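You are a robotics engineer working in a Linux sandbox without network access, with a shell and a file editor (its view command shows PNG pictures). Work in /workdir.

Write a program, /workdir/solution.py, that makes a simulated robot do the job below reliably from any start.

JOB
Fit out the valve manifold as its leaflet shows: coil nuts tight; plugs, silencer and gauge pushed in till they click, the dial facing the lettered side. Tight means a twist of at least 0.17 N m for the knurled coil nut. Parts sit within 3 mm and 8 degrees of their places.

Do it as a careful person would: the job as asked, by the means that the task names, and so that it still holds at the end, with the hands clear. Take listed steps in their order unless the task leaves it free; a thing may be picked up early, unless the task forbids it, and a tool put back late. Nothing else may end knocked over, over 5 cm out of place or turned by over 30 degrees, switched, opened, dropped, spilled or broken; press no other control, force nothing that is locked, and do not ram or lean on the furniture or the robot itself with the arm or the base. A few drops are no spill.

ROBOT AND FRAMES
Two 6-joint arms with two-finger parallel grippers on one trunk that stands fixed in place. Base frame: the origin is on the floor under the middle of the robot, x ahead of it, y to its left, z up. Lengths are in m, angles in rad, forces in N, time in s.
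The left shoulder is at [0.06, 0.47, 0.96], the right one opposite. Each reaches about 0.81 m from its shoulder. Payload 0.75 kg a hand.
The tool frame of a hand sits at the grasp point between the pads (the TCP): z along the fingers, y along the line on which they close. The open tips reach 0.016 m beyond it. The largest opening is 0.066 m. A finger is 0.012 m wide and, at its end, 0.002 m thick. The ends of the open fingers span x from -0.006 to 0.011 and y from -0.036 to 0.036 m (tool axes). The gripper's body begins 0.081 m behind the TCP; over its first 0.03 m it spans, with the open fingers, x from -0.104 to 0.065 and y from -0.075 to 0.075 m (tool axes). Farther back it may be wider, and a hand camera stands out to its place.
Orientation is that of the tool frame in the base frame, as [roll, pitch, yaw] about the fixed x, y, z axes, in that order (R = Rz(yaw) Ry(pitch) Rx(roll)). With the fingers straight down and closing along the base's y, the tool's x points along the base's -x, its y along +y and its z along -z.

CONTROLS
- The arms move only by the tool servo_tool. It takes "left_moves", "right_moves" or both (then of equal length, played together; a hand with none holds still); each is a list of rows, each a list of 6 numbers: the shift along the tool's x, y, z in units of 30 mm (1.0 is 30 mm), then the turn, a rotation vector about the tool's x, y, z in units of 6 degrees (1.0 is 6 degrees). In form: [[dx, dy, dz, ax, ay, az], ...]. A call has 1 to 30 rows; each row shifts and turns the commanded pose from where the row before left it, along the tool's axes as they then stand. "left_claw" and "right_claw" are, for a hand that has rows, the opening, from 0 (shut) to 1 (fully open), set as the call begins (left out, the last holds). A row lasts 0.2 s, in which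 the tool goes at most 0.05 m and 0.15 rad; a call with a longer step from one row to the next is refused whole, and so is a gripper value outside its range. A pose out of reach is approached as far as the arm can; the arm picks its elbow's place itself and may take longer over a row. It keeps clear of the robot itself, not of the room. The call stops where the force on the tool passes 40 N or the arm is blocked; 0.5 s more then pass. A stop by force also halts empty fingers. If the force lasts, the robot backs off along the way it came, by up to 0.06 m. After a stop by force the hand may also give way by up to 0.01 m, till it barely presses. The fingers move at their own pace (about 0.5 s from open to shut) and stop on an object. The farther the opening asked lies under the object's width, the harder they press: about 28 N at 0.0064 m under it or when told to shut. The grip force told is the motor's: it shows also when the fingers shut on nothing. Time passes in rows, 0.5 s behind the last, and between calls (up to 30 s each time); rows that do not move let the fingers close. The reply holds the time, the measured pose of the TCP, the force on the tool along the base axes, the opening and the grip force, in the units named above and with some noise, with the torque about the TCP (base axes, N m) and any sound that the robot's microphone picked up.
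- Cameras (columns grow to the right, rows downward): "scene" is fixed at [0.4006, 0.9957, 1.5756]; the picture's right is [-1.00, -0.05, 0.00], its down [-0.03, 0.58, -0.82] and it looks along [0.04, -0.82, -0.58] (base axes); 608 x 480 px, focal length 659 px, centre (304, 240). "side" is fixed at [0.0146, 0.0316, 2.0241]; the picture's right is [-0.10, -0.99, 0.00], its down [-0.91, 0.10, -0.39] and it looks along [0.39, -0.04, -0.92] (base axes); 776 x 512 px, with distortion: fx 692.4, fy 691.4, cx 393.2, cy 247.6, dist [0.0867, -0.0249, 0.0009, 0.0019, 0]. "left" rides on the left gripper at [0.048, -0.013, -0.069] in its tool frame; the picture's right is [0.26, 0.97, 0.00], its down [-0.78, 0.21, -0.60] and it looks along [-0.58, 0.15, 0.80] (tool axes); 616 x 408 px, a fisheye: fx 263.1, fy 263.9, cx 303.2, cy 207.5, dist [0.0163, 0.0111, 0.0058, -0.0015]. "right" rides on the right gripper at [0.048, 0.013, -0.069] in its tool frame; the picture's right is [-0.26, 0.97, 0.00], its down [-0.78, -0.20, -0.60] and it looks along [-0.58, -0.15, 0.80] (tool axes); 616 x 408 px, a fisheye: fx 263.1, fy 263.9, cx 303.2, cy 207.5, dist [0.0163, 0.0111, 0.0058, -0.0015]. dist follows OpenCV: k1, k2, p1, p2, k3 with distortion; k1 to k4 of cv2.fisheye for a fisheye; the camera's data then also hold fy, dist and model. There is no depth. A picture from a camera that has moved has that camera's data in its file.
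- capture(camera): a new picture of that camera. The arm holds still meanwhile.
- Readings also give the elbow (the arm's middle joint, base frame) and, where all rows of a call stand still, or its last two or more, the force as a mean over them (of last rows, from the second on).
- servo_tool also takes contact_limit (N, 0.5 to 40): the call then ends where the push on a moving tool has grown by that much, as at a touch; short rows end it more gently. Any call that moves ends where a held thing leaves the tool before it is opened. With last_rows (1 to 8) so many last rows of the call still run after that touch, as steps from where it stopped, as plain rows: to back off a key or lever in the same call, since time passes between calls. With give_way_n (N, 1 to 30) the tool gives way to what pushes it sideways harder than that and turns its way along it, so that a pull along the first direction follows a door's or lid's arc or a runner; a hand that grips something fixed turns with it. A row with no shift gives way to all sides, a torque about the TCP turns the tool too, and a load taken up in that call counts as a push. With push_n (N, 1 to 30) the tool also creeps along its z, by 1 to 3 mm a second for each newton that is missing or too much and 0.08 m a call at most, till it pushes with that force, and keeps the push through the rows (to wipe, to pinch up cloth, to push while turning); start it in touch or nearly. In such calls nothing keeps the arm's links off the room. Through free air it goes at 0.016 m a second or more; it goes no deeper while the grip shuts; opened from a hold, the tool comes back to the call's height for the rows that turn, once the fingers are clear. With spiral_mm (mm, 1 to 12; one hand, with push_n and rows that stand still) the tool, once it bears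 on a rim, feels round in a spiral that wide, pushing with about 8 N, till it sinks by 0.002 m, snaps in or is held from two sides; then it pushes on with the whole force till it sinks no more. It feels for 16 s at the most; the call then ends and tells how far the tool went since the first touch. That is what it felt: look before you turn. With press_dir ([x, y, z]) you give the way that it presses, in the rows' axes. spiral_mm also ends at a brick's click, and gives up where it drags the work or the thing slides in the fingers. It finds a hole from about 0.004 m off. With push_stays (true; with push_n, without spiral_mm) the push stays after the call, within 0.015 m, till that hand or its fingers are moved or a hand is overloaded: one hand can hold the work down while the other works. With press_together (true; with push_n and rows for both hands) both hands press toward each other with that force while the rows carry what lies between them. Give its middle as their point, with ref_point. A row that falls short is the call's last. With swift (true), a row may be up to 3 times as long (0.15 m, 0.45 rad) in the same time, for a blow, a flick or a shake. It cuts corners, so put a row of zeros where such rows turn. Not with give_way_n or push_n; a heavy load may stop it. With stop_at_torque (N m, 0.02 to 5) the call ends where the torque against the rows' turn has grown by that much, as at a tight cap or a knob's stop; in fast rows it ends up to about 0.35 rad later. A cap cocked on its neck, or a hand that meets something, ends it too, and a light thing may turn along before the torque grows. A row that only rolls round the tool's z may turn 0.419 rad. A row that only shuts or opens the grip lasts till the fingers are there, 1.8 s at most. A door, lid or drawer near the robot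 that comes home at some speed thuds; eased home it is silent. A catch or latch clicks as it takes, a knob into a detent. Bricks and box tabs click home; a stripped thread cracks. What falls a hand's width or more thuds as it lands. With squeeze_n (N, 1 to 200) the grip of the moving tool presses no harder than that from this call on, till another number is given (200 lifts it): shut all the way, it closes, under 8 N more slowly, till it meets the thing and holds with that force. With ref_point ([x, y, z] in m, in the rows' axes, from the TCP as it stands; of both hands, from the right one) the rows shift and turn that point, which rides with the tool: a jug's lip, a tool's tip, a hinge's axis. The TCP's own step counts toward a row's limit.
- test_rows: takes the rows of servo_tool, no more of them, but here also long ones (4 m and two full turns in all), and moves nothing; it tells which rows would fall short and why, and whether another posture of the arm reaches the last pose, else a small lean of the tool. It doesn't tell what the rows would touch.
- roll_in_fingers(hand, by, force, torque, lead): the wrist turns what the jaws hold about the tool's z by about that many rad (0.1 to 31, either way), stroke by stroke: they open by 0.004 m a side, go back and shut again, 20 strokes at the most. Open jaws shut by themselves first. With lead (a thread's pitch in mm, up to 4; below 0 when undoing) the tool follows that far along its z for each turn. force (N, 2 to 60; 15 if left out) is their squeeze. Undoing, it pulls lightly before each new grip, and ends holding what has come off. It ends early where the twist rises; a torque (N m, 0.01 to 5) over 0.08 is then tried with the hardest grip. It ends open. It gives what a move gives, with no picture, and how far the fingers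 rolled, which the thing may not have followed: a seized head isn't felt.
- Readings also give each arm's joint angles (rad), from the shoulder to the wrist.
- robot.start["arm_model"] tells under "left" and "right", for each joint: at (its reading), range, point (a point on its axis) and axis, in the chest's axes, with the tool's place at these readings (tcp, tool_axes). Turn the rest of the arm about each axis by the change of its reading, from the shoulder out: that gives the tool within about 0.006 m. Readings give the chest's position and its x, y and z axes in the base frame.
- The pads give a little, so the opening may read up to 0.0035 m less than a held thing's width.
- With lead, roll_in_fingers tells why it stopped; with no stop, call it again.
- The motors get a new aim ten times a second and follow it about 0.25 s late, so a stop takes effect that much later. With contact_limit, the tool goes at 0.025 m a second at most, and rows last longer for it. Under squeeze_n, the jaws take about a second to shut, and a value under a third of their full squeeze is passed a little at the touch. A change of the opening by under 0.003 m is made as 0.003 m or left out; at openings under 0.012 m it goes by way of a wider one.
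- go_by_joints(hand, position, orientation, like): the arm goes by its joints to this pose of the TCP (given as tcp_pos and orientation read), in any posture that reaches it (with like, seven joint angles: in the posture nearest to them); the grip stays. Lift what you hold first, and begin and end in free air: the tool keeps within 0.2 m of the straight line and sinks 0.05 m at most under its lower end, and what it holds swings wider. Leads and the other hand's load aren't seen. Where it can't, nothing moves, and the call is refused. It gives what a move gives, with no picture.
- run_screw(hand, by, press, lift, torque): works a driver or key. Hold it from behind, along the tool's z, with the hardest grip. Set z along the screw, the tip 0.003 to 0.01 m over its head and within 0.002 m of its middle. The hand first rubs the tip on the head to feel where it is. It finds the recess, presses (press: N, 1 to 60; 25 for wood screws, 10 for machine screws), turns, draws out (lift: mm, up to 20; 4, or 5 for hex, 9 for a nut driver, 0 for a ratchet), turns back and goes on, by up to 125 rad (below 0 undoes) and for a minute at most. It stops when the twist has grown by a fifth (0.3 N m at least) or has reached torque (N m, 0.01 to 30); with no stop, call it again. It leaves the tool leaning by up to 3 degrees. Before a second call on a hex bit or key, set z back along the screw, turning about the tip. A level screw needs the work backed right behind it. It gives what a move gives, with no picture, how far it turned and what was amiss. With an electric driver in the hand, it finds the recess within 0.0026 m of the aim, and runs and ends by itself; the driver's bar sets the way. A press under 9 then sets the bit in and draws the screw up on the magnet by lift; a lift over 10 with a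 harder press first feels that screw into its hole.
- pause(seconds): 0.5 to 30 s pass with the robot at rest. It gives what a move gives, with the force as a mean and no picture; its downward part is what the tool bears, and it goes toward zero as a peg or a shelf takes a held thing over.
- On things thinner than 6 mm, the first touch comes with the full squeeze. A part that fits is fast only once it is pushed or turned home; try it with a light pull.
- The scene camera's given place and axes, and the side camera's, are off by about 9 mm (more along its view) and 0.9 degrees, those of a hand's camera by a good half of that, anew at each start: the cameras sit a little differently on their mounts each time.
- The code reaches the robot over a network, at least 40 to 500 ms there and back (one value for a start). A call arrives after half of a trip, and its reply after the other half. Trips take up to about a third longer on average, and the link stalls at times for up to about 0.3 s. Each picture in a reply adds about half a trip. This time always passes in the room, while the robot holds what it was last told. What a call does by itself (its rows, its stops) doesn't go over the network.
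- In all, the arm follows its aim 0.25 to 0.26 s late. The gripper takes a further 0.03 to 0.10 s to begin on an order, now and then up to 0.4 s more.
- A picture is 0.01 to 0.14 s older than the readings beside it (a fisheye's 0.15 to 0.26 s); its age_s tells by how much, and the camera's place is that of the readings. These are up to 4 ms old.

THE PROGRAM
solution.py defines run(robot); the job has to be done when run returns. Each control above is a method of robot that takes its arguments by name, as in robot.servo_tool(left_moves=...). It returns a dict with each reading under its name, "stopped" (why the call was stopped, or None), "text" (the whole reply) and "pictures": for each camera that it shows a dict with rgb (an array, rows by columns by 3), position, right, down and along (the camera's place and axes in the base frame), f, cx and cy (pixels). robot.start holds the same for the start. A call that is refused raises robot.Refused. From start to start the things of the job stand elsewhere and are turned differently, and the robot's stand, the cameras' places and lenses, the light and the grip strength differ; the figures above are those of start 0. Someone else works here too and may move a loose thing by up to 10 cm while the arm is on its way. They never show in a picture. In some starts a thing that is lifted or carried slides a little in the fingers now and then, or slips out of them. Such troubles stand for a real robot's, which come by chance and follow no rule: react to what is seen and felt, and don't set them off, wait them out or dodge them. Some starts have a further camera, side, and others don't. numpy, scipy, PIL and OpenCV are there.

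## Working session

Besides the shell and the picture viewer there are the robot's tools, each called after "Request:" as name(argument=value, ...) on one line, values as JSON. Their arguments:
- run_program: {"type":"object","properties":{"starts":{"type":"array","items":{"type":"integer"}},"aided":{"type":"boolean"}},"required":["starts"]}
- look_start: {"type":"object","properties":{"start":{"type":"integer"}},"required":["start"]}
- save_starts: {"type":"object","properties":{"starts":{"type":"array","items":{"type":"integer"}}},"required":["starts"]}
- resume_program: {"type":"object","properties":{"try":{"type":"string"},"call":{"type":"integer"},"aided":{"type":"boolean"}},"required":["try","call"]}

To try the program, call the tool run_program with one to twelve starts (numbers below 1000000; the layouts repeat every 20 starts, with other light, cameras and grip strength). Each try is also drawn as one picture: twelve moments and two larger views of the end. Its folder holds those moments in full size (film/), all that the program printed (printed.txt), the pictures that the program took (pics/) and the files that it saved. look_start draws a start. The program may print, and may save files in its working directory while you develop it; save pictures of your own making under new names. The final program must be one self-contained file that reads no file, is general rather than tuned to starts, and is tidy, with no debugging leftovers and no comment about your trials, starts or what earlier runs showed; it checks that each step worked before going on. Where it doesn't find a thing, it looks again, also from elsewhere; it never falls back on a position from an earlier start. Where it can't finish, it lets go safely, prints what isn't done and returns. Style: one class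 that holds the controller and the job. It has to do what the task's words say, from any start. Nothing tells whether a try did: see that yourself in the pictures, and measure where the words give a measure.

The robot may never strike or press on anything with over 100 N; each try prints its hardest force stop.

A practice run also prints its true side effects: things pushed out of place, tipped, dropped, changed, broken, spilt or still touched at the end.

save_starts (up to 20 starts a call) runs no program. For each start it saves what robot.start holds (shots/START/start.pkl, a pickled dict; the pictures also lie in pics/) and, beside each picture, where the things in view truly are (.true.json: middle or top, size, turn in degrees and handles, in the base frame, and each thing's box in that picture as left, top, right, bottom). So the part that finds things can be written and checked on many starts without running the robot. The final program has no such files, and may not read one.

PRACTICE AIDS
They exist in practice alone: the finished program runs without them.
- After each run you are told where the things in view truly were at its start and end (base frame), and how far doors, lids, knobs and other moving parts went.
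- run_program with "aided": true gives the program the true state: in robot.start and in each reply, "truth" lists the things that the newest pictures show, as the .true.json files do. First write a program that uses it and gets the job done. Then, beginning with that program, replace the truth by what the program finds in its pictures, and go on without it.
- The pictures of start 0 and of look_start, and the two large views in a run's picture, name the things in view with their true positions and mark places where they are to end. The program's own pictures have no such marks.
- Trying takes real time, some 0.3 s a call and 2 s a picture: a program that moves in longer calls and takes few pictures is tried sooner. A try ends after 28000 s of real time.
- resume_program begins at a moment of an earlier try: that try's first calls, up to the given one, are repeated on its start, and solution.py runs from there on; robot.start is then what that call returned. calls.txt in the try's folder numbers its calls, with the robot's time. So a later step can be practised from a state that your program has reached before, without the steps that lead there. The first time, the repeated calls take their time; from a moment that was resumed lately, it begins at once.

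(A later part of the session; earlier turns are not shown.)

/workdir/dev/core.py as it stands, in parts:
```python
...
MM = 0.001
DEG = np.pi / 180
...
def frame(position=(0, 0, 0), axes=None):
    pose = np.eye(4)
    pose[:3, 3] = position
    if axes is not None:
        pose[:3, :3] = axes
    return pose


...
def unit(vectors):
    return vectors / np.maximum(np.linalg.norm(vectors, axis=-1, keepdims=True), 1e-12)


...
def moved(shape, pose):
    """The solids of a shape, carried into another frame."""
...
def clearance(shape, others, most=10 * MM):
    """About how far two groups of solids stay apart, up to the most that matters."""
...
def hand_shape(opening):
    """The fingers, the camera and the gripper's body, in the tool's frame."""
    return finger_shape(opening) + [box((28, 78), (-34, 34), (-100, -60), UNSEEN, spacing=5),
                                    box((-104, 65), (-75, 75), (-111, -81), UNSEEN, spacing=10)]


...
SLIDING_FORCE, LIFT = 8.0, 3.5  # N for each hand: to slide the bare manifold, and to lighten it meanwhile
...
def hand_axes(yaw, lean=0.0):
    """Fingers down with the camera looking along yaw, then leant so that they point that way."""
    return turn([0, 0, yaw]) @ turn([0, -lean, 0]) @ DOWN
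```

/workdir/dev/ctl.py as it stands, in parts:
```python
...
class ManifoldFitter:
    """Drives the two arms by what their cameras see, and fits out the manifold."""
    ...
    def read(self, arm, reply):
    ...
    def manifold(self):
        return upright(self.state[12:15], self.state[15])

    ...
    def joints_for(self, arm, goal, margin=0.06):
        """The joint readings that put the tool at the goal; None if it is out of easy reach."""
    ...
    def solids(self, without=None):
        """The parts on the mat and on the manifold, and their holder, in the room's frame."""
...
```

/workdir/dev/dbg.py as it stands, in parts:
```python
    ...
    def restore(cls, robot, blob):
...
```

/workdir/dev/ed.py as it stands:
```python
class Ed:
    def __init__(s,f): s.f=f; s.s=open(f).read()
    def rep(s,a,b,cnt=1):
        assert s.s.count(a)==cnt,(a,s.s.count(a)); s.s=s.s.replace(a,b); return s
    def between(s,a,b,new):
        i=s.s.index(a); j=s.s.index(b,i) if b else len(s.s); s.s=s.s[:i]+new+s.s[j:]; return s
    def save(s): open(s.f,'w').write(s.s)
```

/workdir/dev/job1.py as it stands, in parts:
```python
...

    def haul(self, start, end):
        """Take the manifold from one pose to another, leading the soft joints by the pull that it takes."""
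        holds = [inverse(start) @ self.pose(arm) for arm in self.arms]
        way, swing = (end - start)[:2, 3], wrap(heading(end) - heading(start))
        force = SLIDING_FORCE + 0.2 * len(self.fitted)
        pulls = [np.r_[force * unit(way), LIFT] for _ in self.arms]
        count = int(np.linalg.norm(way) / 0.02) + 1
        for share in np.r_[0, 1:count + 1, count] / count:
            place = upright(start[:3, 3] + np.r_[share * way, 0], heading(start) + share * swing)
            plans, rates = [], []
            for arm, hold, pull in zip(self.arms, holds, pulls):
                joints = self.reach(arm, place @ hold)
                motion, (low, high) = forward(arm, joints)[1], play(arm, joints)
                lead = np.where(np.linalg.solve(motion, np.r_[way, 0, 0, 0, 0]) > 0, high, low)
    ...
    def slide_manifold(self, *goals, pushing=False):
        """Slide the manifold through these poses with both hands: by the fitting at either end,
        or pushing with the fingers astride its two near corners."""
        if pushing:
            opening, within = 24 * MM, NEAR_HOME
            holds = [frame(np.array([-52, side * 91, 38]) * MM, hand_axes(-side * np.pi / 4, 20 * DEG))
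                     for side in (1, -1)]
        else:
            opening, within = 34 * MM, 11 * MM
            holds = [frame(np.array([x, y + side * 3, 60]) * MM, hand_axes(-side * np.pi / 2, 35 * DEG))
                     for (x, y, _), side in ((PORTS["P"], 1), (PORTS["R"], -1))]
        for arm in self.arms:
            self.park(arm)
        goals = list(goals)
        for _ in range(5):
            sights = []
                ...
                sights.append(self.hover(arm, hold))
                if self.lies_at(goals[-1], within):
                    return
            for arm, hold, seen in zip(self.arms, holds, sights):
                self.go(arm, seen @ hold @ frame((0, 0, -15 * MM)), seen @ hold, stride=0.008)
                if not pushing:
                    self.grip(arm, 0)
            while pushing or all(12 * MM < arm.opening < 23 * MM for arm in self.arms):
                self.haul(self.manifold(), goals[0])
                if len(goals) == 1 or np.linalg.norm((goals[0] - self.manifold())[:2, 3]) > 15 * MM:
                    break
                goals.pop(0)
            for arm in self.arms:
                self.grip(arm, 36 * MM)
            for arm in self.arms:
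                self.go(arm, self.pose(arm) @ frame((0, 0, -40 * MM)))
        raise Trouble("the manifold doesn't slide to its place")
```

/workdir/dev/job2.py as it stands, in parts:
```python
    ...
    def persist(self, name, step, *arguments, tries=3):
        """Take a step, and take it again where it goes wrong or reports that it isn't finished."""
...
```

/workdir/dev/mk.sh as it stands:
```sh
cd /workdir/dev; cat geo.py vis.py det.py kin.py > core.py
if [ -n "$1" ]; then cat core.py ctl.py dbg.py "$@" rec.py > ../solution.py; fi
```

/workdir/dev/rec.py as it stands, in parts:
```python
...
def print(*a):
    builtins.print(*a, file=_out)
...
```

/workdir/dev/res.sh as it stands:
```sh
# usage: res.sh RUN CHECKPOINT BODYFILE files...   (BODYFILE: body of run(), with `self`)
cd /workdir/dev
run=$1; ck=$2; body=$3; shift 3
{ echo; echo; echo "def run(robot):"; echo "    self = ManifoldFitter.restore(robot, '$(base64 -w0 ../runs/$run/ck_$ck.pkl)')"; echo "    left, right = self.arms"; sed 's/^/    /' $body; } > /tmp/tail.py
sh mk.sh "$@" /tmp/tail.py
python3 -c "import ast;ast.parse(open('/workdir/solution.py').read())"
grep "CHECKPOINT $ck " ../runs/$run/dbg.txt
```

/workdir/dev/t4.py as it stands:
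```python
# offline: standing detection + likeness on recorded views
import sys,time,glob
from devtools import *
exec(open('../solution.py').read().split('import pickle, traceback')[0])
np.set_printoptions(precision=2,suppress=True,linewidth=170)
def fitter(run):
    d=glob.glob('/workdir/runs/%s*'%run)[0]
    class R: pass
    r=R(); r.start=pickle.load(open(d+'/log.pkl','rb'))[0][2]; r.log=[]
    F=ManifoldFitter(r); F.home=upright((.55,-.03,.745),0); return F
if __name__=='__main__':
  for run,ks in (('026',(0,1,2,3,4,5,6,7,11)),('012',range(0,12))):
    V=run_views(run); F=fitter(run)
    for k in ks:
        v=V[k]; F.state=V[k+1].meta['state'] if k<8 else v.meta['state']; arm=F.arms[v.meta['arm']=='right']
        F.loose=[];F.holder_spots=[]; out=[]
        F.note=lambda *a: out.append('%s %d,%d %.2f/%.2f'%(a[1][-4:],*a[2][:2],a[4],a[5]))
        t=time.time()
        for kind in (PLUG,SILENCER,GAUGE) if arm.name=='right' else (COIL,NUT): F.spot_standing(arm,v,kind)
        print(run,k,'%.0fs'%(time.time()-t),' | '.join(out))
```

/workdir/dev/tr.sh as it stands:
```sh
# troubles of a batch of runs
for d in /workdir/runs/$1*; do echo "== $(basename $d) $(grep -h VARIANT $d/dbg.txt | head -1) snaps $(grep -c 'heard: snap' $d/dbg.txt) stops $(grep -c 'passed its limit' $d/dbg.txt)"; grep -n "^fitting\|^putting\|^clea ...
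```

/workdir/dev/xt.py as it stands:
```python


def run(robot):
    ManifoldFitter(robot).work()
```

```bash
cd /workdir/dev; cat > t12.py <<'E'
from t4 import *
import base64
F0=fitter('036_start42') if 0 else fitter('034_start41')
F=ManifoldFitter.restore(F0.robot, base64.b64encode(open('/workdir/runs/036_start42/ck_gaugeinportP.pkl','rb').read()))
M=F.manifold(); parts=F.solids()[:-1]; body=moved(F.body,M)
for arm,p,yaw,lean in ((0,(-52,91,38),-45,20),(1,(-52,-91,38),45,20),(0,(-66,5,36),-25,35),(0,(-66,15,36),-25,30),(0,(-66,25,36),-30,30),(0,(-65,15,36),-15,35)):
    H=frame(np.array(p)*MM,hand_axes(yaw*DEG,lean*DEG)); a=F.arms[arm]
    hand=moved(hand_shape(.024),M@H)
    other=moved(hand_shape(.024),M@frame(np.array((-52,-91,38))*MM,hand_axes(45*DEG,20*DEG)))
    print(p,yaw,lean,'body %.1f parts %.1f other %.1f'%(clearance(hand,body,.03)*1e3,clearance(hand,parts,.03)*1e3,clearance(hand,other,.06)*1e3),F.joints_for(a,M@H@frame((0,0,-.04))),F.joints_for(a,F.home@H,.02))
E
python3 t12.py
```

```text
(-52, 91, 38) -45 20 body 5.3 parts 8.6 other -10.5 [ 0.96  0.56  1.62 -0.07  0.62  0.38] [0.74 0.85 1.2  0.06 0.74 0.06]
(-52, -91, 38) 45 20 body 6.5 parts 14.9 other -13.5 [ 0.8   0.34  2.01 -0.01  0.41  0.1 ] [ 0.66  0.73  1.45  0.08  0.59 -0.1 ]
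(-66, 5, 36) -25 35 body 2.5 parts 7.5 other -12.4 [ 1.2   0.73  1.42 -0.68  0.65  1.39] [ 0.94  0.96  1.07 -0.47  0.62  0.97]
(-66, 15, 36) -25 30 body 3.0 parts 7.1 other -14.9 [ 1.16  0.72  1.39 -0.52  0.7   1.22] [ 0.91  0.96  1.03 -0.33  0.7   0.83]
(-66, 25, 36) -30 30 body 1.7 parts 4.9 other -13.9 [ 1.14  0.67  1.48 -0.5   0.61  1.13] [ 0.89  0.92  1.12 -0.28  0.62  0.7 ]
(-65, 15, 36) -15 35 body 3.1 parts 13.7 other -14.7 [ 1.22  0.76  1.36 -0.7   0.78  1.55] [ 0.96  0.98  1.04 -0.56  0.72  1.19]
```

```bash
cd /workdir/dev; python3 - <<'E'
from ed import Ed
e=Ed('job1.py')
e.rep('''            holds = [frame(np.array([-52, side * 91, 38]) * MM, hand_axes(-side * np.pi / 4, 20 * DEG))
                     for side in (1, -1)]
''','''            holds = [frame(np.array([-68, 25, 36]) * MM, hand_axes(-30 * DEG, 33 * DEG)),
                     frame(np.array([-52, -91, 38]) * MM, hand_axes(45 * DEG, 20 * DEG))]
''')
e.rep("def haul(self, start, end):","def haul(self, start, end, shares):")
e.rep("pulls = [np.r_[force * unit(way), LIFT] for _ in self.arms]","pulls = [np.r_[share * force * unit(way), LIFT] for share in shares]")
e.rep("self.haul(self.manifold(), goals[0])","self.haul(self.manifold(), goals[0], (1.2, 0.8) if pushing else (1, 1))")
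e.save()
E
cat > /tmp/body.py <<'E'
self.persist("putting the manifold back", self.put_back, tries=1)
E
sh res.sh 036_start42 gaugeinportP /tmp/body.py job1.py job2.py
```

```text
CHECKPOINT gaugeinportP call 329 clock 2877
```

Request:
resume_program(try="036_start42", call=414)

```text
start 42: the program ran to its end; ended at 1195 s after 102 calls; force stops 9, the hardest at 58 N; side effects: none; picture: runs/037_start42/film.png
truly, at the start (base frame, m): solenoid coil middle [0.572, 0.267, 0.766], turned -20.0 degrees; solenoid coil middle [0.577, 0.193, 0.766], turned -98.0 degrees; solenoid coil middle [0.571, 0.121, 0.766], turned -170.0 degrees; knurled coil nut middle [0.49, 0.26, 0.755], turned -90.0 degrees; knurled coil nut middle [0.49, 0.194, 0.755], turned -90.0 degrees; knurled coil nut middle [0.49, 0.128, 0.755], turned -90.0 degrees; pressure gauge middle [0.59, -0.21, 0.787], turned -90.0 degrees; blanking plug middle [0.52, -0.21, 0.772], turned -90.0 degrees; blanking plug middle [0.52, -0.29, 0.772], turned -90.0 degrees; bronze silencer middle [0.59, -0.29, 0.78], turned -90.0 degrees; fixed jaw middle [0.61, 0.898, 0.751], turned -92.0 degrees; fixed jaw middle [0.61, 0.542, 0.751], turned 92.0 degrees; sliding jaw middle [0.61, 0.962, 0.751], turned -92.0 degrees; sliding jaw middle [0.61, 0.478, 0.751], turned 92.0 degrees
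truly, at the end (base frame, m): solenoid coil middle [0.47, 0.159, 0.806], turned -67.0 degrees; solenoid coil middle [0.515, 0.057, 0.806], turned -66.0 degrees; solenoid coil middle [0.492, 0.108, 0.806], turned -65.0 degrees; knurled coil nut middle [0.491, 0.261, 0.755], turned -90.0 degrees; knurled coil nut middle [0.492, 0.201, 0.755], turned -112.0 degrees; knurled coil nut middle [0.509, 0.054, 0.832], turned 38.0 degrees; pressure gauge middle [0.704, -0.229, 0.756], turned -107.0 degrees; blanking plug middle [0.393, -0.043, 0.756], turned -15.0 degrees; blanking plug middle [0.398, -0.076, 0.763], turned -63.0 degrees; bronze silencer middle [0.404, -0.125, 0.771], turned -71.0 degrees; valve manifold middle [0.466, 0.096, 0.79], turned -66.0 degrees; valve kit board middle [0.521, -0.03, 0.754], turned -90.0 degrees; leaflet middle [0.815, -0.203, 0.873], turned -97.0 degrees; towel middle [0.796, 0.195, 0.759], its own corners [[0.779, 0.186, 0.741], [0.737, 0.111, 0.752], [0.846, 0.11, 0.741], [0.881, 0.313, 0.741]], 25% lying open
CRASH
```

```bash
cd /workdir/dev; grep -v "^absorb\|^fit0\|^fit1" ../runs/037_start42/dbg.txt | cut -c1-130 | head -70
```

```text
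slide miss [-121.39  -26.45   -0.6     0.      0.      4.88]
 #1[989] r servo 20  p [ 416.8 -434.5  958.5] F [ 1  1 -7] w 16.9 g 0 Tz 0.02 
 #2[991] l servo 2 claw=0.36 p [ 443.3  175.7 1244.5] F [ 0  0 -1] w 24.1 g 0 Tz -0.01 
 #3[997] l servo 27  p [336.2 -17.  800.6] F [ 0 -3  4] w 24.1 g 0 Tz 0.15 
 #5[1003] l servo 14  p [374.   16.6 933.9] F [-1  0 -6] w 24.1 g 0 Tz 0.04 
 #7[1006] l servo 8  p [387.6 100.5 895.5] F [ 1 -1  3] w 24.1 g 0 Tz 0.02 
 #9[1012] l servo 15  p [351.5 -36.  913.1] F [-6 13 -1] w 24.1 g 0 Tz 0.03 
 #11[1017] l servo 15  p [318.1 137.2 816.7] F [-1 -1  5] w 24.1 g 0 Tz 0.20 
slide miss [-142.31  133.01   -0.36    0.      0.      4.69]
 #13[1019] r servo 2 claw=0.36 p [ 417.9 -434.6  964.1] F [ 2  1 -4] w 23.8 g 0 Tz 0.00 
 #14[1025] r servo 22  p [345.1  -2.8 818.9] F [2 2 4] w 23.8 g 0 Tz -0.05 
slide miss [-142.17  133.19   -0.31    0.      0.      5.36]
 #16[1028] l servo 6  p [337.8 126.1 781.1] F [-5  5  6] w 24.1 g 0 Tz 0.18 
 #17[1030] r servo 6  p [356.   11.9 783. ] F [ -6 -10   4] w 23.8 g 0 Tz 0.01 
 #18[1032] l servo 7  p [338.3 120.9 782.5] F [-12   9   4] w 23.4 g 0 Tz 0.17 
 #18[1032] r servo 7  p [359.5   9.5 783.7] F [-4  7 -6] w 24.8 g 3 Tz 0.08 
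   miss [0. 0. 0.] pull [ 8.7  -8.26  3.5 ]
   miss [0. 0. 0.] pull [ 5.8  -5.51  3.5 ]
 #19[1034] l servo 7  p [347.7  97.5 786. ] F [-14   6   4] w 23.0 g 0 Tz -0.16 
 #19[1034] r servo 7  p [375.5  -4.5 784.7] F [ 2 16 -6] w 24.8 g 3 Tz 0.07 
   miss [ 4.71 10.02 -3.55] pull [ 9.04 -4.98  1.72]
   miss [-1.94  0.69 -0.96] pull [ 5.3  -5.47  3.02]
 #20[1037] l servo 7  p [351.3  86.4 781.6] F [-2  3  0] w 24.1 g 0 Tz -0.07 stopped in row 7 (left hand): the force on the tool p
 #20[1037] r servo 7  p [402.3 -25.8 787. ] F [2 3 0] w 23.8 g 0 Tz 0.03 stopped in row 7 (left hand): the force on the tool passe
 #21[1039] l servo 3  p [351.5  85.9 782. ] F [-1 -4 -2] w 23.8 g 0 Tz 0.20 
 #21[1039] r servo 3  p [402.  -26.1 787. ] F [ 0  0 -3] w 23.8 g 0 Tz 0.00 
 #22[1040] l servo 2 claw=0.55 p [348.1  83.7 781.9] F [-1 -2 -4] w 35.6 g 0 Tz -0.16 
 #23[1042] r servo 2 claw=0.55 p [402.9 -25.5 787.5] F [ 7  9 -2] w 35.6 g 0 Tz -0.05 
 #24[1043] l servo 2  p [332.6  99.  816.7] F [ 6 -6 -7] w 36.0 g 0 Tz -0.16 
 #25[1044] r servo 2  p [392.5 -33.7 828.4] F [ 8 10 -4] w 35.6 g 0 Tz 0.05 
 #26[1045] l servo 2 claw=0.36 p [331.6 100.3 816.5] F [ 4 -5 -5] w 23.8 g 0 Tz -0.15 
 #27[1048] l servo 10  p [344.5 103.9 814.8] F [ 0 -2  3] w 23.8 g 0 Tz 0.24 
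 #29[1053] l servo 14  p [374.7 132.2 935.3] F [-2  0 -6] w 23.8 g 0 Tz 0.02 
 #31[1059] l servo 15  p [329.7 127.1 814.6] F [-1 -1  2] w 23.8 g 0 Tz 0.12 
slide miss [-129.56  129.55    0.      0.      0.     95.63]
 #33[1062] r servo 2 claw=0.36 p [390.6 -34.8 831.6] F [ 5  7 -4] w 23.8 g 0 Tz 0.03 
 #34[1064] r servo 9  p [364.4  -8.7 820. ] F [1 3 4] w 23.8 g 0 Tz 0.01 
slide miss [-129.53  129.77   -0.07    0.      0.     95.83]
 #36[1067] l servo 6  p [347.7 118.1 781.4] F [-5  6  6] w 23.8 g 0 Tz 0.17 
 #37[1069] r servo 6  p [375.1   5.  782.9] F [ -7 -10   3] w 23.8 g 0 Tz -0.03 
 #38[1071] l servo 7  p [349.7 111.8 783.6] F [-9  5  3] w 23.4 g 0 Tz 0.26 
 #38[1071] r servo 7  p [380.3   1.5 783.3] F [ 4 15 -6] w 24.5 g 2 Tz 0.08 
   miss [0. 0. 0.] pull [ 8.42 -8.55  3.5 ]
   miss [-0. -0.  0.] pull [ 5.61 -5.7   3.5 ]
 #39[1074] l servo 7  p [355.4  89.5 786.8] F [-20   9   6] w 23.0 g 0 Tz 0.22 
 #39[1074] r servo 7  p [392.3 -13.5 783.2] F [ 6 12 -4] w 23.8 g 0 Tz -0.05 
   miss [ 7.27  9.92 -3.17] pull [ 9.95 -5.93  1.92]
   miss [-0.12  2.27  0.11] pull [ 5.83 -4.88  3.56]
 #40[1076] l servo 7  p [357.9  74.7 781.2] F [ 4 -5 -2] w 23.8 g 0 Tz -0.09 stopped in row 7 (left hand): the force on the tool p
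 #40[1076] r servo 7  p [418.1 -32.2 786. ] F [-2 -3  0] w 23.8 g 0 Tz 0.07 stopped in row 7 (left hand): the force on the tool pa
 #41[1078] l servo 3  p [358.5  75.5 781. ] F [ 4 -6 -4] w 23.8 g 0 Tz 0.02 
 #41[1078] r servo 3  p [417.8 -32.7 785.9] F [ 0  0 -2] w 23.8 g 0 Tz -0.05 
 #42[1079] l servo 2 claw=0.55 p [355.1  74.5 780.2] F [ 2 -8 -6] w 35.6 g 0 Tz 0.17 
 #43[1080] r servo 2 claw=0.55 p [418.2 -31.7 787. ] F [ 1  2 -2] w 35.6 g 0 Tz 0.02 
 #44[1082] l servo 2  p [335.9  88.9 816.7] F [  5 -10  -5] w 35.6 g 0 Tz 0.07 
 #45[1083] r servo 2  p [408.8 -40.3 827.7] F [ 7 10 -4] w 35.6 g 0 Tz 0.05 
 #46[1084] l servo 2 claw=0.36 p [334.5  90.3 816.1] F [ 3 -2 -6] w 23.8 g 0 Tz -0.16 
 #47[1087] l servo 9  p [352.6  91.6 815.4] F [ 1 -2  4] w 23.8 g 0 Tz 0.19 
 #49[1092] l servo 15  p [381.3 128.9 936. ] F [-1  0 -7] w 23.8 g 0 Tz 0.03 
 #51[1098] l servo 16  p [333.2 124.2 814.7] F [ 0 -3  4] w 23.8 g 0 Tz 0.19 
slide miss [-124.29  128.78    0.1     0.      0.    132.27]
 #53[1101] r servo 2 claw=0.36 p [406.9 -41.3 831.4] F [ 2  2 -4] w 23.8 g 0 Tz -0.03 
 #54[1104] r servo 9  p [372.7 -10.3 819.3] F [2 1 4] w 23.8 g 0 Tz 0.00 
slide miss [-124.38  129.01    0.01    0.      0.    132.  ]
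 #56[1107] l servo 6  p [353.8 114.1 780.8] F [-6  7  6] w 23.8 g 0 Tz 0.19 
 #57[1109] r servo 6  p [384.6   2.4 785.2] F [ -7 -10   3] w 23.8 g 0 Tz -0.03 
 #58[1111] l servo 7  p [354.6 106.9 783.1] F [-8  6  2] w 23.8 g 0 Tz 0.00 
 #58[1111] r servo 7  p [388.9  -0.9 785.4] F [-2  8 -4] w 24.8 g 3 Tz 0.10 
   miss [0. 0. 0.] pull [ 8.27 -8.69  3.5 ]
   miss [0. 0. 0.] pull [ 5.51 -5.8   3.5 ]
```

```bash
cd /workdir/dev; tail -5 ../runs/037_start42/dbg.txt | cut -c1-200; sh mk.sh job1.py job2.py xt.py; python3 -c "import ast;ast.parse(open('/workdir/solution.py').read())"
```

```text
    ~~~~~~~~~~~~^^^^^^^^^^^^^^^^^^^^^^^^^^^^^^^^^^^^^^^^^^^^^^^^^^^^^
  File "solution.py", line 1465, in persist
    raise Trouble("%s doesn't succeed" % name)
<run_path>.Trouble: putting the manifold back doesn't succeed
```

Request:
run_program(starts=[55,56,57,58,59,60,61,62,63,64,65,66])

```text
start 55: the program ran to its end; ended at 1187 s after 459 calls; force stops 1, the hardest at 40 N; side effects: none; picture: runs/038_start55/film.png
truly, at the start (base frame, m): solenoid coil middle [0.572, 0.267, 0.766], turned -20.0 degrees; solenoid coil middle [0.577, 0.193, 0.766], turned -98.0 degrees; solenoid coil middle [0.571, 0.121, 0.766], turned -170.0 degrees; knurled coil nut middle [0.49, 0.26, 0.755], turned -90.0 degrees; knurled coil nut middle [0.49, 0.194, 0.755], turned -90.0 degrees; knurled coil nut middle [0.49, 0.128, 0.755], turned -90.0 degrees; pressure gauge middle [0.59, -0.21, 0.787], turned -90.0 degrees; blanking plug middle [0.52, -0.21, 0.772], turned -90.0 degrees; blanking plug middle [0.52, -0.29, 0.772], turned -90.0 degrees; bronze silencer middle [0.59, -0.29, 0.78], turned -90.0 degrees; valve manifold middle [0.55, -0.03, 0.79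], turned -90.0 degrees; valve kit board middle [0.52, -0.03, 0.754], turned -90.0 degrees
truly, at the end (base frame, m): solenoid coil middle [0.56, 0.02, 0.806], turned -89.0 degrees; solenoid coil middle [0.56, -0.036, 0.806], turned -89.0 degrees; solenoid coil middle [0.56, -0.092, 0.806], turned -90.0 degrees; knurled coil nut middle [0.554, 0.02, 0.832], turned -108.0 degrees; knurled coil nut middle [0.553, -0.036, 0.832], turned -9.0 degrees; knurled coil nut middle [0.553, -0.092, 0.832], turned 24.0 degrees; pressure gauge middle [0.502, 0.031, 0.82], turned -91.0 degrees; blanking plug middle [0.501, -0.017, 0.805], turned -78.0 degrees; blanking plug middle [0.501, -0.059, 0.805], turned -60.0 degrees; bronze silencer middle [0.501, -0.101, 0.813], turned -74.0 degrees; sliding jaw middle [0.61, 0.478, 0.751], turned 92.0 degrees; fixed jaw middle [0.61, 0.542, 0.751], turned 92.0 degrees; clamping knob middle [0.697, 0.458, 0.758], turned -90.0 degrees; aluminium billet middle [0.701, 0.54, 0.757], turned 2.0 degrees

start 56: the program ran to its end; ended at 850 s after 409 calls; force stops 0; side effects: none; picture: runs/038_start56/film.png
truly, at the start (base frame, m): solenoid coil middle [0.572, 0.267, 0.766], turned -20.0 degrees; solenoid coil middle [0.577, 0.193, 0.766], turned -98.0 degrees; solenoid coil middle [0.571, 0.121, 0.766], turned -170.0 degrees; knurled coil nut middle [0.49, 0.26, 0.755], turned -90.0 degrees; knurled coil nut middle [0.49, 0.194, 0.755], turned -90.0 degrees; knurled coil nut middle [0.49, 0.128, 0.755], turned -90.0 degrees; pressure gauge middle [0.59, -0.21, 0.787], turned -90.0 degrees; blanking plug middle [0.52, -0.21, 0.772], turned -90.0 degrees; blanking plug middle [0.52, -0.29, 0.772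], turned -90.0 degrees; bronze silencer middle [0.59, -0.29, 0.78], turned -90.0 degrees; valve kit board middle [0.52, -0.03, 0.754], turned -90.0 degrees; valve manifold middle [0.55, -0.03, 0.79], turned -90.0 degrees; fixed jaw middle [0.61, 0.898, 0.751], turned -92.0 degrees; fixed jaw middle [0.61, 0.542, 0.751], turned 92.0 degrees; sliding jaw middle [0.61, 0.962, 0.751], turned -92.0 degrees
truly, at the end (base frame, m): solenoid coil middle [0.58, 0.024, 0.806], turned -90.0 degrees; solenoid coil middle [0.58, -0.032, 0.806], turned -90.0 degrees; solenoid coil middle [0.58, -0.088, 0.806], turned -90.0 degrees; knurled coil nut middle [0.573, 0.024, 0.832], turned -127.0 degrees; knurled coil nut middle [0.573, -0.032, 0.832], turned -19.0 degrees; knurled coil nut middle [0.573, -0.088, 0.832], turned 17.0 degrees; pressure gauge middle [0.522, 0.035, 0.82], turned -91.0 degrees; blanking plug middle [0.521, -0.013, 0.805], turned -77.0 degrees; blanking plug middle [0.521, -0.055, 0.805], turned -60.0 degrees; bronze silencer middle [0.521, -0.097, 0.813], turned -75.0 degrees; sliding jaw middle [0.61, 0.478, 0.751], turned 92.0 degrees; fixed jaw middle [0.61, 0.542, 0.751], turned 92.0 degrees; clamping knob middle [0.697, 0.458, 0.758], turned -90.0 degrees; aluminium billet middle [0.701, 0.54, 0.757], turned 2.0 degrees

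start 57: the program ran to its end; ended at 960 s after 456 calls; force stops 2, the hardest at 49 N; side effects: none; picture: runs/038_start57/film.png
truly, at the start (base frame, m): solenoid coil middle [0.572, 0.267, 0.766], turned -20.0 degrees; solenoid coil middle [0.577, 0.193, 0.766], turned -98.0 degrees; solenoid coil middle [0.571, 0.121, 0.766], turned -170.0 degrees; knurled coil nut middle [0.49, 0.26, 0.755], turned -90.0 degrees; knurled coil nut middle [0.49, 0.194, 0.755], turned -90.0 degrees; knurled coil nut middle [0.49, 0.128, 0.755], turned -90.0 degrees; pressure gauge middle [0.59, -0.21, 0.787], turned -90.0 degrees; blanking plug middle [0.52, -0.21, 0.772], turned -90.0 degrees; blanking plug middle [0.52, -0.29, 0.772], turned -90.0 degrees; bronze silencer middle [0.59, -0.29, 0.78], turned -90.0 degrees; valve manifold middle [0.55, -0.03, 0.79], turned -90.0 degrees; valve kit board middle [0.52, -0.03, 0.754], turned -90.0 degrees; sliding jaw middle [0.61, 0.478, 0.751], turned 92.0 degrees
truly, at the end (base frame, m): solenoid coil middle [0.582, 0.023, 0.806], turned -92.0 degrees; solenoid coil middle [0.581, -0.033, 0.806], turned -91.0 degrees; solenoid coil middle [0.581, -0.089, 0.806], turned -90.0 degrees; knurled coil nut middle [0.575, 0.023, 0.832], turned -112.0 degrees; knurled coil nut middle [0.574, -0.033, 0.832], turned 11.0 degrees; knurled coil nut middle [0.573, -0.089, 0.832], turned 14.0 degrees; pressure gauge middle [0.523, 0.033, 0.82], turned -92.0 degrees; blanking plug middle [0.522, -0.015, 0.805], turned -77.0 degrees; blanking plug middle [0.522, -0.057, 0.805], turned -59.0 degrees; bronze silencer middle [0.521, -0.099, 0.813], turned -89.0 degrees; sliding jaw middle [0.61, 0.478, 0.751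], turned 92.0 degrees; fixed jaw middle [0.61, 0.542, 0.751], turned 92.0 degrees; clamping knob middle [0.697, 0.458, 0.758], turned -90.0 degrees; aluminium billet middle [0.701, 0.54, 0.757], turned 2.0 degrees

start 58: the program ran to its end; ended at 1177 s after 475 calls; force stops 1, the hardest at 40 N; side effects: none; picture: runs/038_start58/film.png
truly, at the start (base frame, m): solenoid coil middle [0.572, 0.267, 0.766], turned -20.0 degrees; solenoid coil middle [0.577, 0.193, 0.766], turned -98.0 degrees; solenoid coil middle [0.571, 0.121, 0.766], turned -170.0 degrees; knurled coil nut middle [0.49, 0.26, 0.755], turned -90.0 degrees; knurled coil nut middle [0.49, 0.194, 0.755], turned -90.0 degrees; knurled coil nut middle [0.49, 0.128, 0.755], turned -90.0 degrees; pressure gauge middle [0.59, -0.21, 0.787], turned -90.0 degrees; blanking plug middle [0.52, -0.21, 0.772], turned -90.0 degrees; blanking plug middle [0.52, -0.29, 0.772], turned -90.0 degrees; bronze silencer middle [0.59, -0.29, 0.78], turned -90.0 degrees; fixed jaw middle [0.61, 0.898, 0.751], turned -92.0 degrees
truly, at the end (base frame, m): solenoid coil middle [0.581, 0.017, 0.806], turned -92.0 degrees; solenoid coil middle [0.58, -0.038, 0.806], turned -91.0 degrees; solenoid coil middle [0.579, -0.095, 0.806], turned -91.0 degrees; knurled coil nut middle [0.575, 0.018, 0.832], turned -117.0 degrees; knurled coil nut middle [0.573, -0.038, 0.832], turned -32.0 degrees; knurled coil nut middle [0.571, -0.094, 0.832], turned 27.0 degrees; pressure gauge middle [0.609, -0.219, 0.779], turned -155.0 degrees; blanking plug middle [0.522, -0.019, 0.805], turned -65.0 degrees; blanking plug middle [0.52, -0.061, 0.805], turned -77.0 degrees; bronze silencer middle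 [0.519, -0.103, 0.813], turned -74.0 degrees; sliding jaw middle [0.61, 0.478, 0.751], turned 92.0 degrees; fixed jaw middle [0.61, 0.542, 0.751], turned 92.0 degrees; clamping knob middle [0.697, 0.458, 0.758], turned -90.0 degrees; aluminium billet middle [0.701, 0.54, 0.757], turned 2.0 degrees

start 59: the program ran to its end; ended at 835 s after 407 calls; force stops 0; side effects: none; picture: runs/038_start59/film.png
truly, at the start (base frame, m): solenoid coil middle [0.572, 0.267, 0.766], turned -20.0 degrees; solenoid coil middle [0.577, 0.193, 0.766], turned -98.0 degrees; solenoid coil middle [0.571, 0.121, 0.766], turned -170.0 degrees; knurled coil nut middle [0.49, 0.26, 0.755], turned -90.0 degrees; knurled coil nut middle [0.49, 0.194, 0.755], turned -90.0 degrees; knurled coil nut middle [0.49, 0.128, 0.755], turned -90.0 degrees; pressure gauge middle [0.59, -0.21, 0.787], turned -90.0 degrees; blanking plug middle [0.52, -0.21, 0.772], turned -90.0 degrees; blanking plug middle [0.52, -0.29, 0.772], turned -90.0 degrees; bronze silencer middle [0.59, -0.29, 0.78], turned -90.0 degrees; valve kit board middle [0.52, -0.03, 0.754], turned -90.0 degrees; valve manifold middle [0.55, -0.03, 0.79], turned -90.0 degrees
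truly, at the end (base frame, m): solenoid coil middle [0.58, 0.021, 0.806], turned -91.0 degrees; solenoid coil middle [0.579, -0.035, 0.806], turned -91.0 degrees; solenoid coil middle [0.578, -0.091, 0.806], turned -91.0 degrees; knurled coil nut middle [0.573, 0.021, 0.832], turned -107.0 degrees; knurled coil nut middle [0.572, -0.035, 0.832], turned -3.0 degrees; knurled coil nut middle [0.571, -0.091, 0.832], turned 23.0 degrees; pressure gauge middle [0.522, 0.032, 0.82], turned -91.0 degrees; blanking plug middle [0.521, -0.016, 0.805], turned -78.0 degrees; blanking plug middle [0.52, -0.058, 0.805], turned -58.0 degrees; bronze silencer middle [0.519, -0.1, 0.813], turned -73.0 degrees; sliding jaw middle [0.61, 0.478, 0.751], turned 92.0 degrees; fixed jaw middle [0.61, 0.542, 0.751], turned 92.0 degrees; clamping knob middle [0.697, 0.458, 0.758], turned -90.0 degrees; aluminium billet middle [0.701, 0.54, 0.757], turned 2.0 degrees

start 60: the program ran to its end; ended at 1019 s after 417 calls; force stops 0; side effects: none; picture: runs/038_start60/film.png
truly, at the start (base frame, m): solenoid coil middle [0.572, 0.267, 0.766], turned -20.0 degrees; solenoid coil middle [0.577, 0.193, 0.766], turned -98.0 degrees; solenoid coil middle [0.571, 0.121, 0.766], turned -170.0 degrees; knurled coil nut middle [0.49, 0.26, 0.755], turned -90.0 degrees; knurled coil nut middle [0.49, 0.194, 0.755], turned -90.0 degrees; knurled coil nut middle [0.49, 0.128, 0.755], turned -90.0 degrees; pressure gauge middle [0.59, -0.21, 0.787], turned -90.0 degrees; blanking plug middle [0.52, -0.21, 0.772], turned -90.0 degrees; blanking plug middle [0.52, -0.29, 0.772], turned -90.0 degrees; bronze silencer middle [0.59, -0.29, 0.78], turned -90.0 degrees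; valve kit board middle [0.52, -0.03, 0.754], turned -90.0 degrees; valve manifold middle [0.55, -0.03, 0.79], turned -90.0 degrees
truly, at the end (base frame, m): solenoid coil middle [0.583, 0.018, 0.806], turned -92.0 degrees; solenoid coil middle [0.582, -0.038, 0.806], turned -91.0 degrees; solenoid coil middle [0.582, -0.093, 0.806], turned -90.0 degrees; knurled coil nut middle [0.576, 0.019, 0.832], turned -135.0 degrees; knurled coil nut middle [0.575, -0.037, 0.832], turned -28.0 degrees; knurled coil nut middle [0.575, -0.093, 0.832], turned 20.0 degrees; pressure gauge middle [0.524, 0.029, 0.82], turned -91.0 degrees; blanking plug middle [0.524, -0.019, 0.805], turned -75.0 degrees; blanking plug middle [0.523, -0.061, 0.805], turned -59.0 degrees; bronze silencer middle [0.522, -0.103, 0.813], turned -77.0 degrees; sliding jaw middle [0.61, 0.478, 0.751], turned 92.0 degrees; fixed jaw middle [0.61, 0.542, 0.751], turned 92.0 degrees; clamping knob middle [0.697, 0.458, 0.758], turned -90.0 degrees; aluminium billet middle [0.701, 0.54, 0.757], turned 2.0 degrees

start 61: the program ran to its end; ended at 867 s after 443 calls; force stops 0; side effects: none; picture: runs/038_start61/film.png
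truly, at the start (base frame, m): solenoid coil middle [0.572, 0.267, 0.766], turned -20.0 degrees; solenoid coil middle [0.577, 0.193, 0.766], turned -98.0 degrees; solenoid coil middle [0.571, 0.121, 0.766], turned -170.0 degrees; knurled coil nut middle [0.49, 0.26, 0.755], turned -90.0 degrees; knurled coil nut middle [0.49, 0.194, 0.755], turned -90.0 degrees; knurled coil nut middle [0.49, 0.128, 0.755], turned -90.0 degrees; pressure gauge middle [0.59, -0.21, 0.787], turned -90.0 degrees; blanking plug middle [0.52, -0.21, 0.772], turned -90.0 degrees; blanking plug middle [0.52, -0.29, 0.772], turned -90.0 degrees; bronze silencer middle [0.59, -0.29, 0.78], turned -90.0 degrees; valve kit board middle [0.52, -0.03, 0.754], turned -90.0 degrees; valve manifold middle [0.55, -0.03, 0.79], turned -90.0 degrees
truly, at the end (base frame, m): solenoid coil middle [0.578, 0.02, 0.806], turned -91.0 degrees; solenoid coil middle [0.578, -0.036, 0.806], turned -90.0 degrees; solenoid coil middle [0.577, -0.092, 0.806], turned -90.0 degrees; knurled coil nut middle [0.571, 0.02, 0.832], turned -118.0 degrees; knurled coil nut middle [0.571, -0.036, 0.832], turned -8.0 degrees; knurled coil nut middle [0.57, -0.092, 0.832], turned 26.0 degrees; pressure gauge middle [0.52, 0.031, 0.82], turned -90.0 degrees; blanking plug middle [0.519, -0.017, 0.805], turned -76.0 degrees; blanking plug middle [0.518, -0.059, 0.805], turned -59.0 degrees; bronze silencer middle [0.518, -0.101, 0.813], turned -89.0 degrees; sliding jaw middle [0.61, 0.478, 0.751], turned 92.0 degrees; fixed jaw middle [0.61, 0.542, 0.751], turned 92.0 degrees; clamping knob middle [0.697, 0.458, 0.758], turned -90.0 degrees; aluminium billet middle [0.701, 0.54, 0.757], turned 2.0 degrees

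start 62: the program ran to its end; ended at 1154 s after 462 calls; force stops 0; side effects: none; picture: runs/038_start62/film.png
truly, at the start (base frame, m): solenoid coil middle [0.572, 0.267, 0.766], turned -20.0 degrees; solenoid coil middle [0.577, 0.193, 0.766], turned -98.0 degrees; solenoid coil middle [0.571, 0.121, 0.766], turned -170.0 degrees; knurled coil nut middle [0.49, 0.26, 0.755], turned -90.0 degrees; knurled coil nut middle [0.49, 0.194, 0.755], turned -90.0 degrees; knurled coil nut middle [0.49, 0.128, 0.755], turned -90.0 degrees; pressure gauge middle [0.59, -0.21, 0.787], turned -90.0 degrees; blanking plug middle [0.52, -0.21, 0.772], turned -90.0 degrees; blanking plug middle [0.52, -0.29, 0.772], turned -90.0 degrees; bronze silencer middle [0.59, -0.29, 0.78], turned -90.0 degrees; valve kit board middle [0.52, -0.03, 0.754], turned -90.0 degrees; valve manifold middle [0.55, -0.03, 0.79], turned -90.0 degrees
truly, at the end (base frame, m): solenoid coil middle [0.582, 0.022, 0.806], turned -91.0 degrees; solenoid coil middle [0.582, -0.033, 0.806], turned -90.0 degrees; solenoid coil middle [0.582, -0.089, 0.806], turned -90.0 degrees; knurled coil nut middle [0.576, 0.023, 0.832], turned -137.0 degrees; knurled coil nut middle [0.575, -0.033, 0.832], turned 11.0 degrees; knurled coil nut middle [0.575, -0.089, 0.832], turned 14.0 degrees; pressure gauge middle [0.591, -0.21, 0.787], turned -90.0 degrees; blanking plug middle [0.523, -0.015, 0.805], turned -62.0 degrees; blanking plug middle [0.521, -0.076, 0.796], turned 59.0 degrees; bronze silencer middle [0.591, -0.29, 0.78], turned -90.0 degrees; sliding jaw middle [0.61, 0.478, 0.751], turned 92.0 degrees; fixed jaw middle [0.61, 0.542, 0.751], turned 92.0 degrees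; clamping knob middle [0.697, 0.458, 0.758], turned -90.0 degrees; aluminium billet middle [0.701, 0.54, 0.757], turned 2.0 degrees

start 63: the program ran to its end; ended at 932 s after 425 calls; force stops 1, the hardest at 40 N; side effects: none; picture: runs/038_start63/film.png
truly, at the start (base frame, m): solenoid coil middle [0.572, 0.267, 0.766], turned -20.0 degrees; solenoid coil middle [0.577, 0.193, 0.766], turned -98.0 degrees; solenoid coil middle [0.571, 0.121, 0.766], turned -170.0 degrees; knurled coil nut middle [0.49, 0.26, 0.755], turned -90.0 degrees; knurled coil nut middle [0.49, 0.194, 0.755], turned -90.0 degrees; knurled coil nut middle [0.49, 0.128, 0.755], turned -90.0 degrees; pressure gauge middle [0.59, -0.21, 0.787], turned -90.0 degrees; blanking plug middle [0.52, -0.21, 0.772], turned -90.0 degrees; blanking plug middle [0.52, -0.29, 0.772], turned -90.0 degrees; bronze silencer middle [0.59, -0.29, 0.78], turned -90.0 degrees; valve kit board middle [0.52, -0.03, 0.754], turned -90.0 degrees; valve manifold middle [0.55, -0.03, 0.79], turned -90.0 degrees
truly, at the end (base frame, m): solenoid coil middle [0.581, 0.021, 0.806], turned -90.0 degrees; solenoid coil middle [0.581, -0.035, 0.806], turned -90.0 degrees; solenoid coil middle [0.581, -0.091, 0.806], turned -90.0 degrees; knurled coil nut middle [0.574, 0.021, 0.832], turned -114.0 degrees; knurled coil nut middle [0.574, -0.035, 0.832], turned -18.0 degrees; knurled coil nut middle [0.574, -0.091, 0.832], turned 24.0 degrees; pressure gauge middle [0.522, 0.031, 0.82], turned -90.0 degrees; blanking plug middle [0.522, -0.017, 0.805], turned -75.0 degrees; blanking plug middle [0.522, -0.059, 0.805], turned -57.0 degrees; bronze silencer middle [0.522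, -0.101, 0.813], turned -72.0 degrees; sliding jaw middle [0.61, 0.478, 0.751], turned 92.0 degrees; fixed jaw middle [0.61, 0.542, 0.751], turned 92.0 degrees; clamping knob middle [0.697, 0.458, 0.758], turned -90.0 degrees; aluminium billet middle [0.701, 0.54, 0.757], turned 2.0 degrees

start 64: the program ran to its end; ended at 885 s after 412 calls; force stops 1, the hardest at 40 N; side effects: none; picture: runs/038_start64/film.png
truly, at the start (base frame, m): solenoid coil middle [0.572, 0.267, 0.766], turned -20.0 degrees; solenoid coil middle [0.577, 0.193, 0.766], turned -98.0 degrees; solenoid coil middle [0.571, 0.121, 0.766], turned -170.0 degrees; knurled coil nut middle [0.49, 0.26, 0.755], turned -90.0 degrees; knurled coil nut middle [0.49, 0.194, 0.755], turned -90.0 degrees; knurled coil nut middle [0.49, 0.128, 0.755], turned -90.0 degrees; pressure gauge middle [0.59, -0.21, 0.787], turned -90.0 degrees; blanking plug middle [0.52, -0.21, 0.772], turned -90.0 degrees; blanking plug middle [0.52, -0.29, 0.772], turned -90.0 degrees; bronze silencer middle [0.59, -0.29, 0.78], turned -90.0 degrees; valve manifold middle [0.55, -0.03, 0.79], turned -90.0 degrees; valve kit board middle [0.52, -0.03, 0.754], turned -90.0 degrees; sliding jaw middle [0.61, 0.478, 0.751], turned 92.0 degrees
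truly, at the end (base frame, m): solenoid coil middle [0.579, 0.018, 0.806], turned -91.0 degrees; solenoid coil middle [0.579, -0.038, 0.806], turned -91.0 degrees; solenoid coil middle [0.577, -0.094, 0.806], turned -90.0 degrees; knurled coil nut middle [0.572, 0.018, 0.832], turned -117.0 degrees; knurled coil nut middle [0.571, -0.038, 0.832], turned 1.0 degrees; knurled coil nut middle [0.571, -0.094, 0.832], turned 17.0 degrees; pressure gauge middle [0.521, 0.029, 0.82], turned -91.0 degrees; blanking plug middle [0.52, -0.019, 0.805], turned -62.0 degrees; blanking plug middle [0.519, -0.061, 0.805], turned -77.0 degrees; bronze silencer middle [0.518, -0.103, 0.813], turned -73.0 degrees; sliding jaw middle [0.61, 0.478, 0.751], turned 92.0 degrees; fixed jaw middle [0.61, 0.542, 0.751], turned 92.0 degrees; clamping knob middle [0.697, 0.458, 0.758], turned -90.0 degrees; aluminium billet middle [0.701, 0.54, 0.757], turned 2.0 degrees

start 65: the program ran to its end; ended at 911 s after 429 calls; force stops 0; side effects: none; picture: runs/038_start65/film.png
truly, at the start (base frame, m): solenoid coil middle [0.572, 0.267, 0.766], turned -20.0 degrees; solenoid coil middle [0.577, 0.193, 0.766], turned -98.0 degrees; solenoid coil middle [0.571, 0.121, 0.766], turned -170.0 degrees; knurled coil nut middle [0.49, 0.26, 0.755], turned -90.0 degrees; knurled coil nut middle [0.49, 0.194, 0.755], turned -90.0 degrees; knurled coil nut middle [0.49, 0.128, 0.755], turned -90.0 degrees; pressure gauge middle [0.59, -0.21, 0.787], turned -90.0 degrees; blanking plug middle [0.52, -0.21, 0.772], turned -90.0 degrees; blanking plug middle [0.52, -0.29, 0.772], turned -90.0 degrees; bronze silencer middle [0.59, -0.29, 0.78], turned -90.0 degrees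; valve kit board middle [0.52, -0.03, 0.754], turned -90.0 degrees; valve manifold middle [0.55, -0.03, 0.79], turned -90.0 degrees
truly, at the end (base frame, m): solenoid coil middle [0.573, 0.026, 0.806], turned -88.0 degrees; solenoid coil middle [0.576, -0.03, 0.806], turned -88.0 degrees; solenoid coil middle [0.578, -0.086, 0.806], turned -87.0 degrees; knurled coil nut middle [0.566, 0.026, 0.832], turned -124.0 degrees; knurled coil nut middle [0.569, -0.03, 0.832], turned -11.0 degrees; knurled coil nut middle [0.571, -0.086, 0.832], turned 26.0 degrees; pressure gauge middle [0.514, 0.034, 0.82], turned -88.0 degrees; blanking plug middle [0.516, -0.014, 0.805], turned -73.0 degrees; blanking plug middle [0.518, -0.056, 0.805], turned -57.0 degrees; bronze silencer middle [0.52, -0.098, 0.813], turned -87.0 degrees; sliding jaw middle [0.61, 0.478, 0.751], turned 92.0 degrees; fixed jaw middle [0.61, 0.542, 0.751], turned 92.0 degrees; aluminium billet middle [0.701, 0.54, 0.757], turned 2.0 degrees

start 66: the program ran to its end; ended at 976 s after 467 calls; force stops 1, the hardest at 40 N; side effects: none; picture: runs/038_start66/film.png
truly, at the start (base frame, m): solenoid coil middle [0.572, 0.267, 0.766], turned -20.0 degrees; solenoid coil middle [0.577, 0.193, 0.766], turned -98.0 degrees; solenoid coil middle [0.571, 0.121, 0.766], turned -170.0 degrees; knurled coil nut middle [0.49, 0.26, 0.755], turned -90.0 degrees; knurled coil nut middle [0.49, 0.194, 0.755], turned -90.0 degrees; knurled coil nut middle [0.49, 0.128, 0.755], turned -90.0 degrees; pressure gauge middle [0.59, -0.21, 0.787], turned -90.0 degrees; blanking plug middle [0.52, -0.21, 0.772], turned -90.0 degrees; blanking plug middle [0.52, -0.29, 0.772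], turned -90.0 degrees; bronze silencer middle [0.59, -0.29, 0.78], turned -90.0 degrees; valve kit board middle [0.52, -0.03, 0.754], turned -90.0 degrees; valve manifold middle [0.55, -0.03, 0.79], turned -90.0 degrees
truly, at the end (base frame, m): solenoid coil middle [0.58, 0.027, 0.806], turned -90.0 degrees; solenoid coil middle [0.58, -0.028, 0.806], turned -89.0 degrees; solenoid coil middle [0.581, -0.084, 0.806], turned -89.0 degrees; knurled coil nut middle [0.573, 0.028, 0.832], turned -120.0 degrees; knurled coil nut middle [0.574, -0.028, 0.832], turned -18.0 degrees; knurled coil nut middle [0.574, -0.084, 0.832], turned 25.0 degrees; pressure gauge middle [0.521, 0.037, 0.82], turned -90.0 degrees; blanking plug middle [0.522, -0.011, 0.805], turned -76.0 degrees; blanking plug middle [0.522, -0.053, 0.805], turned -57.0 degrees; bronze silencer middle [0.522, -0.095, 0.813], turned -88.0 degrees; clamping knob middle [0.697, 0.458, 0.758], turned -90.0 degrees
```

```bash
cd /workdir/dev; sh tr.sh 038 8
```

```text
== 038_start55  snaps 4 stops 2
191:fitting the coil 2: the coil isn't where it was
746:fitting the gauge in port P: the gauge lies where the hand can't take it
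== 038_start56  snaps 4 stops 0
== 038_start57  snaps 4 stops 3
194:fitting the coil 2: the coil isn't where it was
== 038_start58  snaps 3 stops 2
694:fitting the gauge in port P: the gauge slipped out of the fingers
707:fitting the gauge in port P: the gauge lies where the hand can't take it
720:fitting the gauge in port P: the gauge lies where the hand can't take it
733:fitting the gauge in port P: the gauge lies where the hand can't take it
746:fitting the gauge in port P: the gauge lies where the hand can't take it
759:fitting the gauge in port P: the gauge lies where the hand can't take it
772:fitting the gauge in port P: the gauge lies where the hand can't take it
785:fitting the gauge in port P: the gauge lies where the hand can't take it
== 038_start59  snaps 4 stops 0
== 038_start60  snaps 4 stops 0
== 038_start61  snaps 4 stops 0
== 038_start62  snaps 2 stops 0
197:fitting the coil 2: the coil slipped out of the fingers
650: #352 heard: pop
669:fitting the plug in port B: the plug lies where the hand can't take it
676:fitting the plug in port B: the plug lies where the hand can't take it
683:fitting the plug in port B: the plug lies where the hand can't take it
690:fitting the plug in port B: the plug lies where the hand can't take it
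697:fitting the plug in port B: the plug lies where the hand can't take it
704:fitting the plug in port B: the plug lies where the hand can't take it
== 038_start63  snaps 4 stops 2
== 038_start64  snaps 4 stops 2
== 038_start65  snaps 4 stops 0
== 038_start66  snaps 4 stops 2
```

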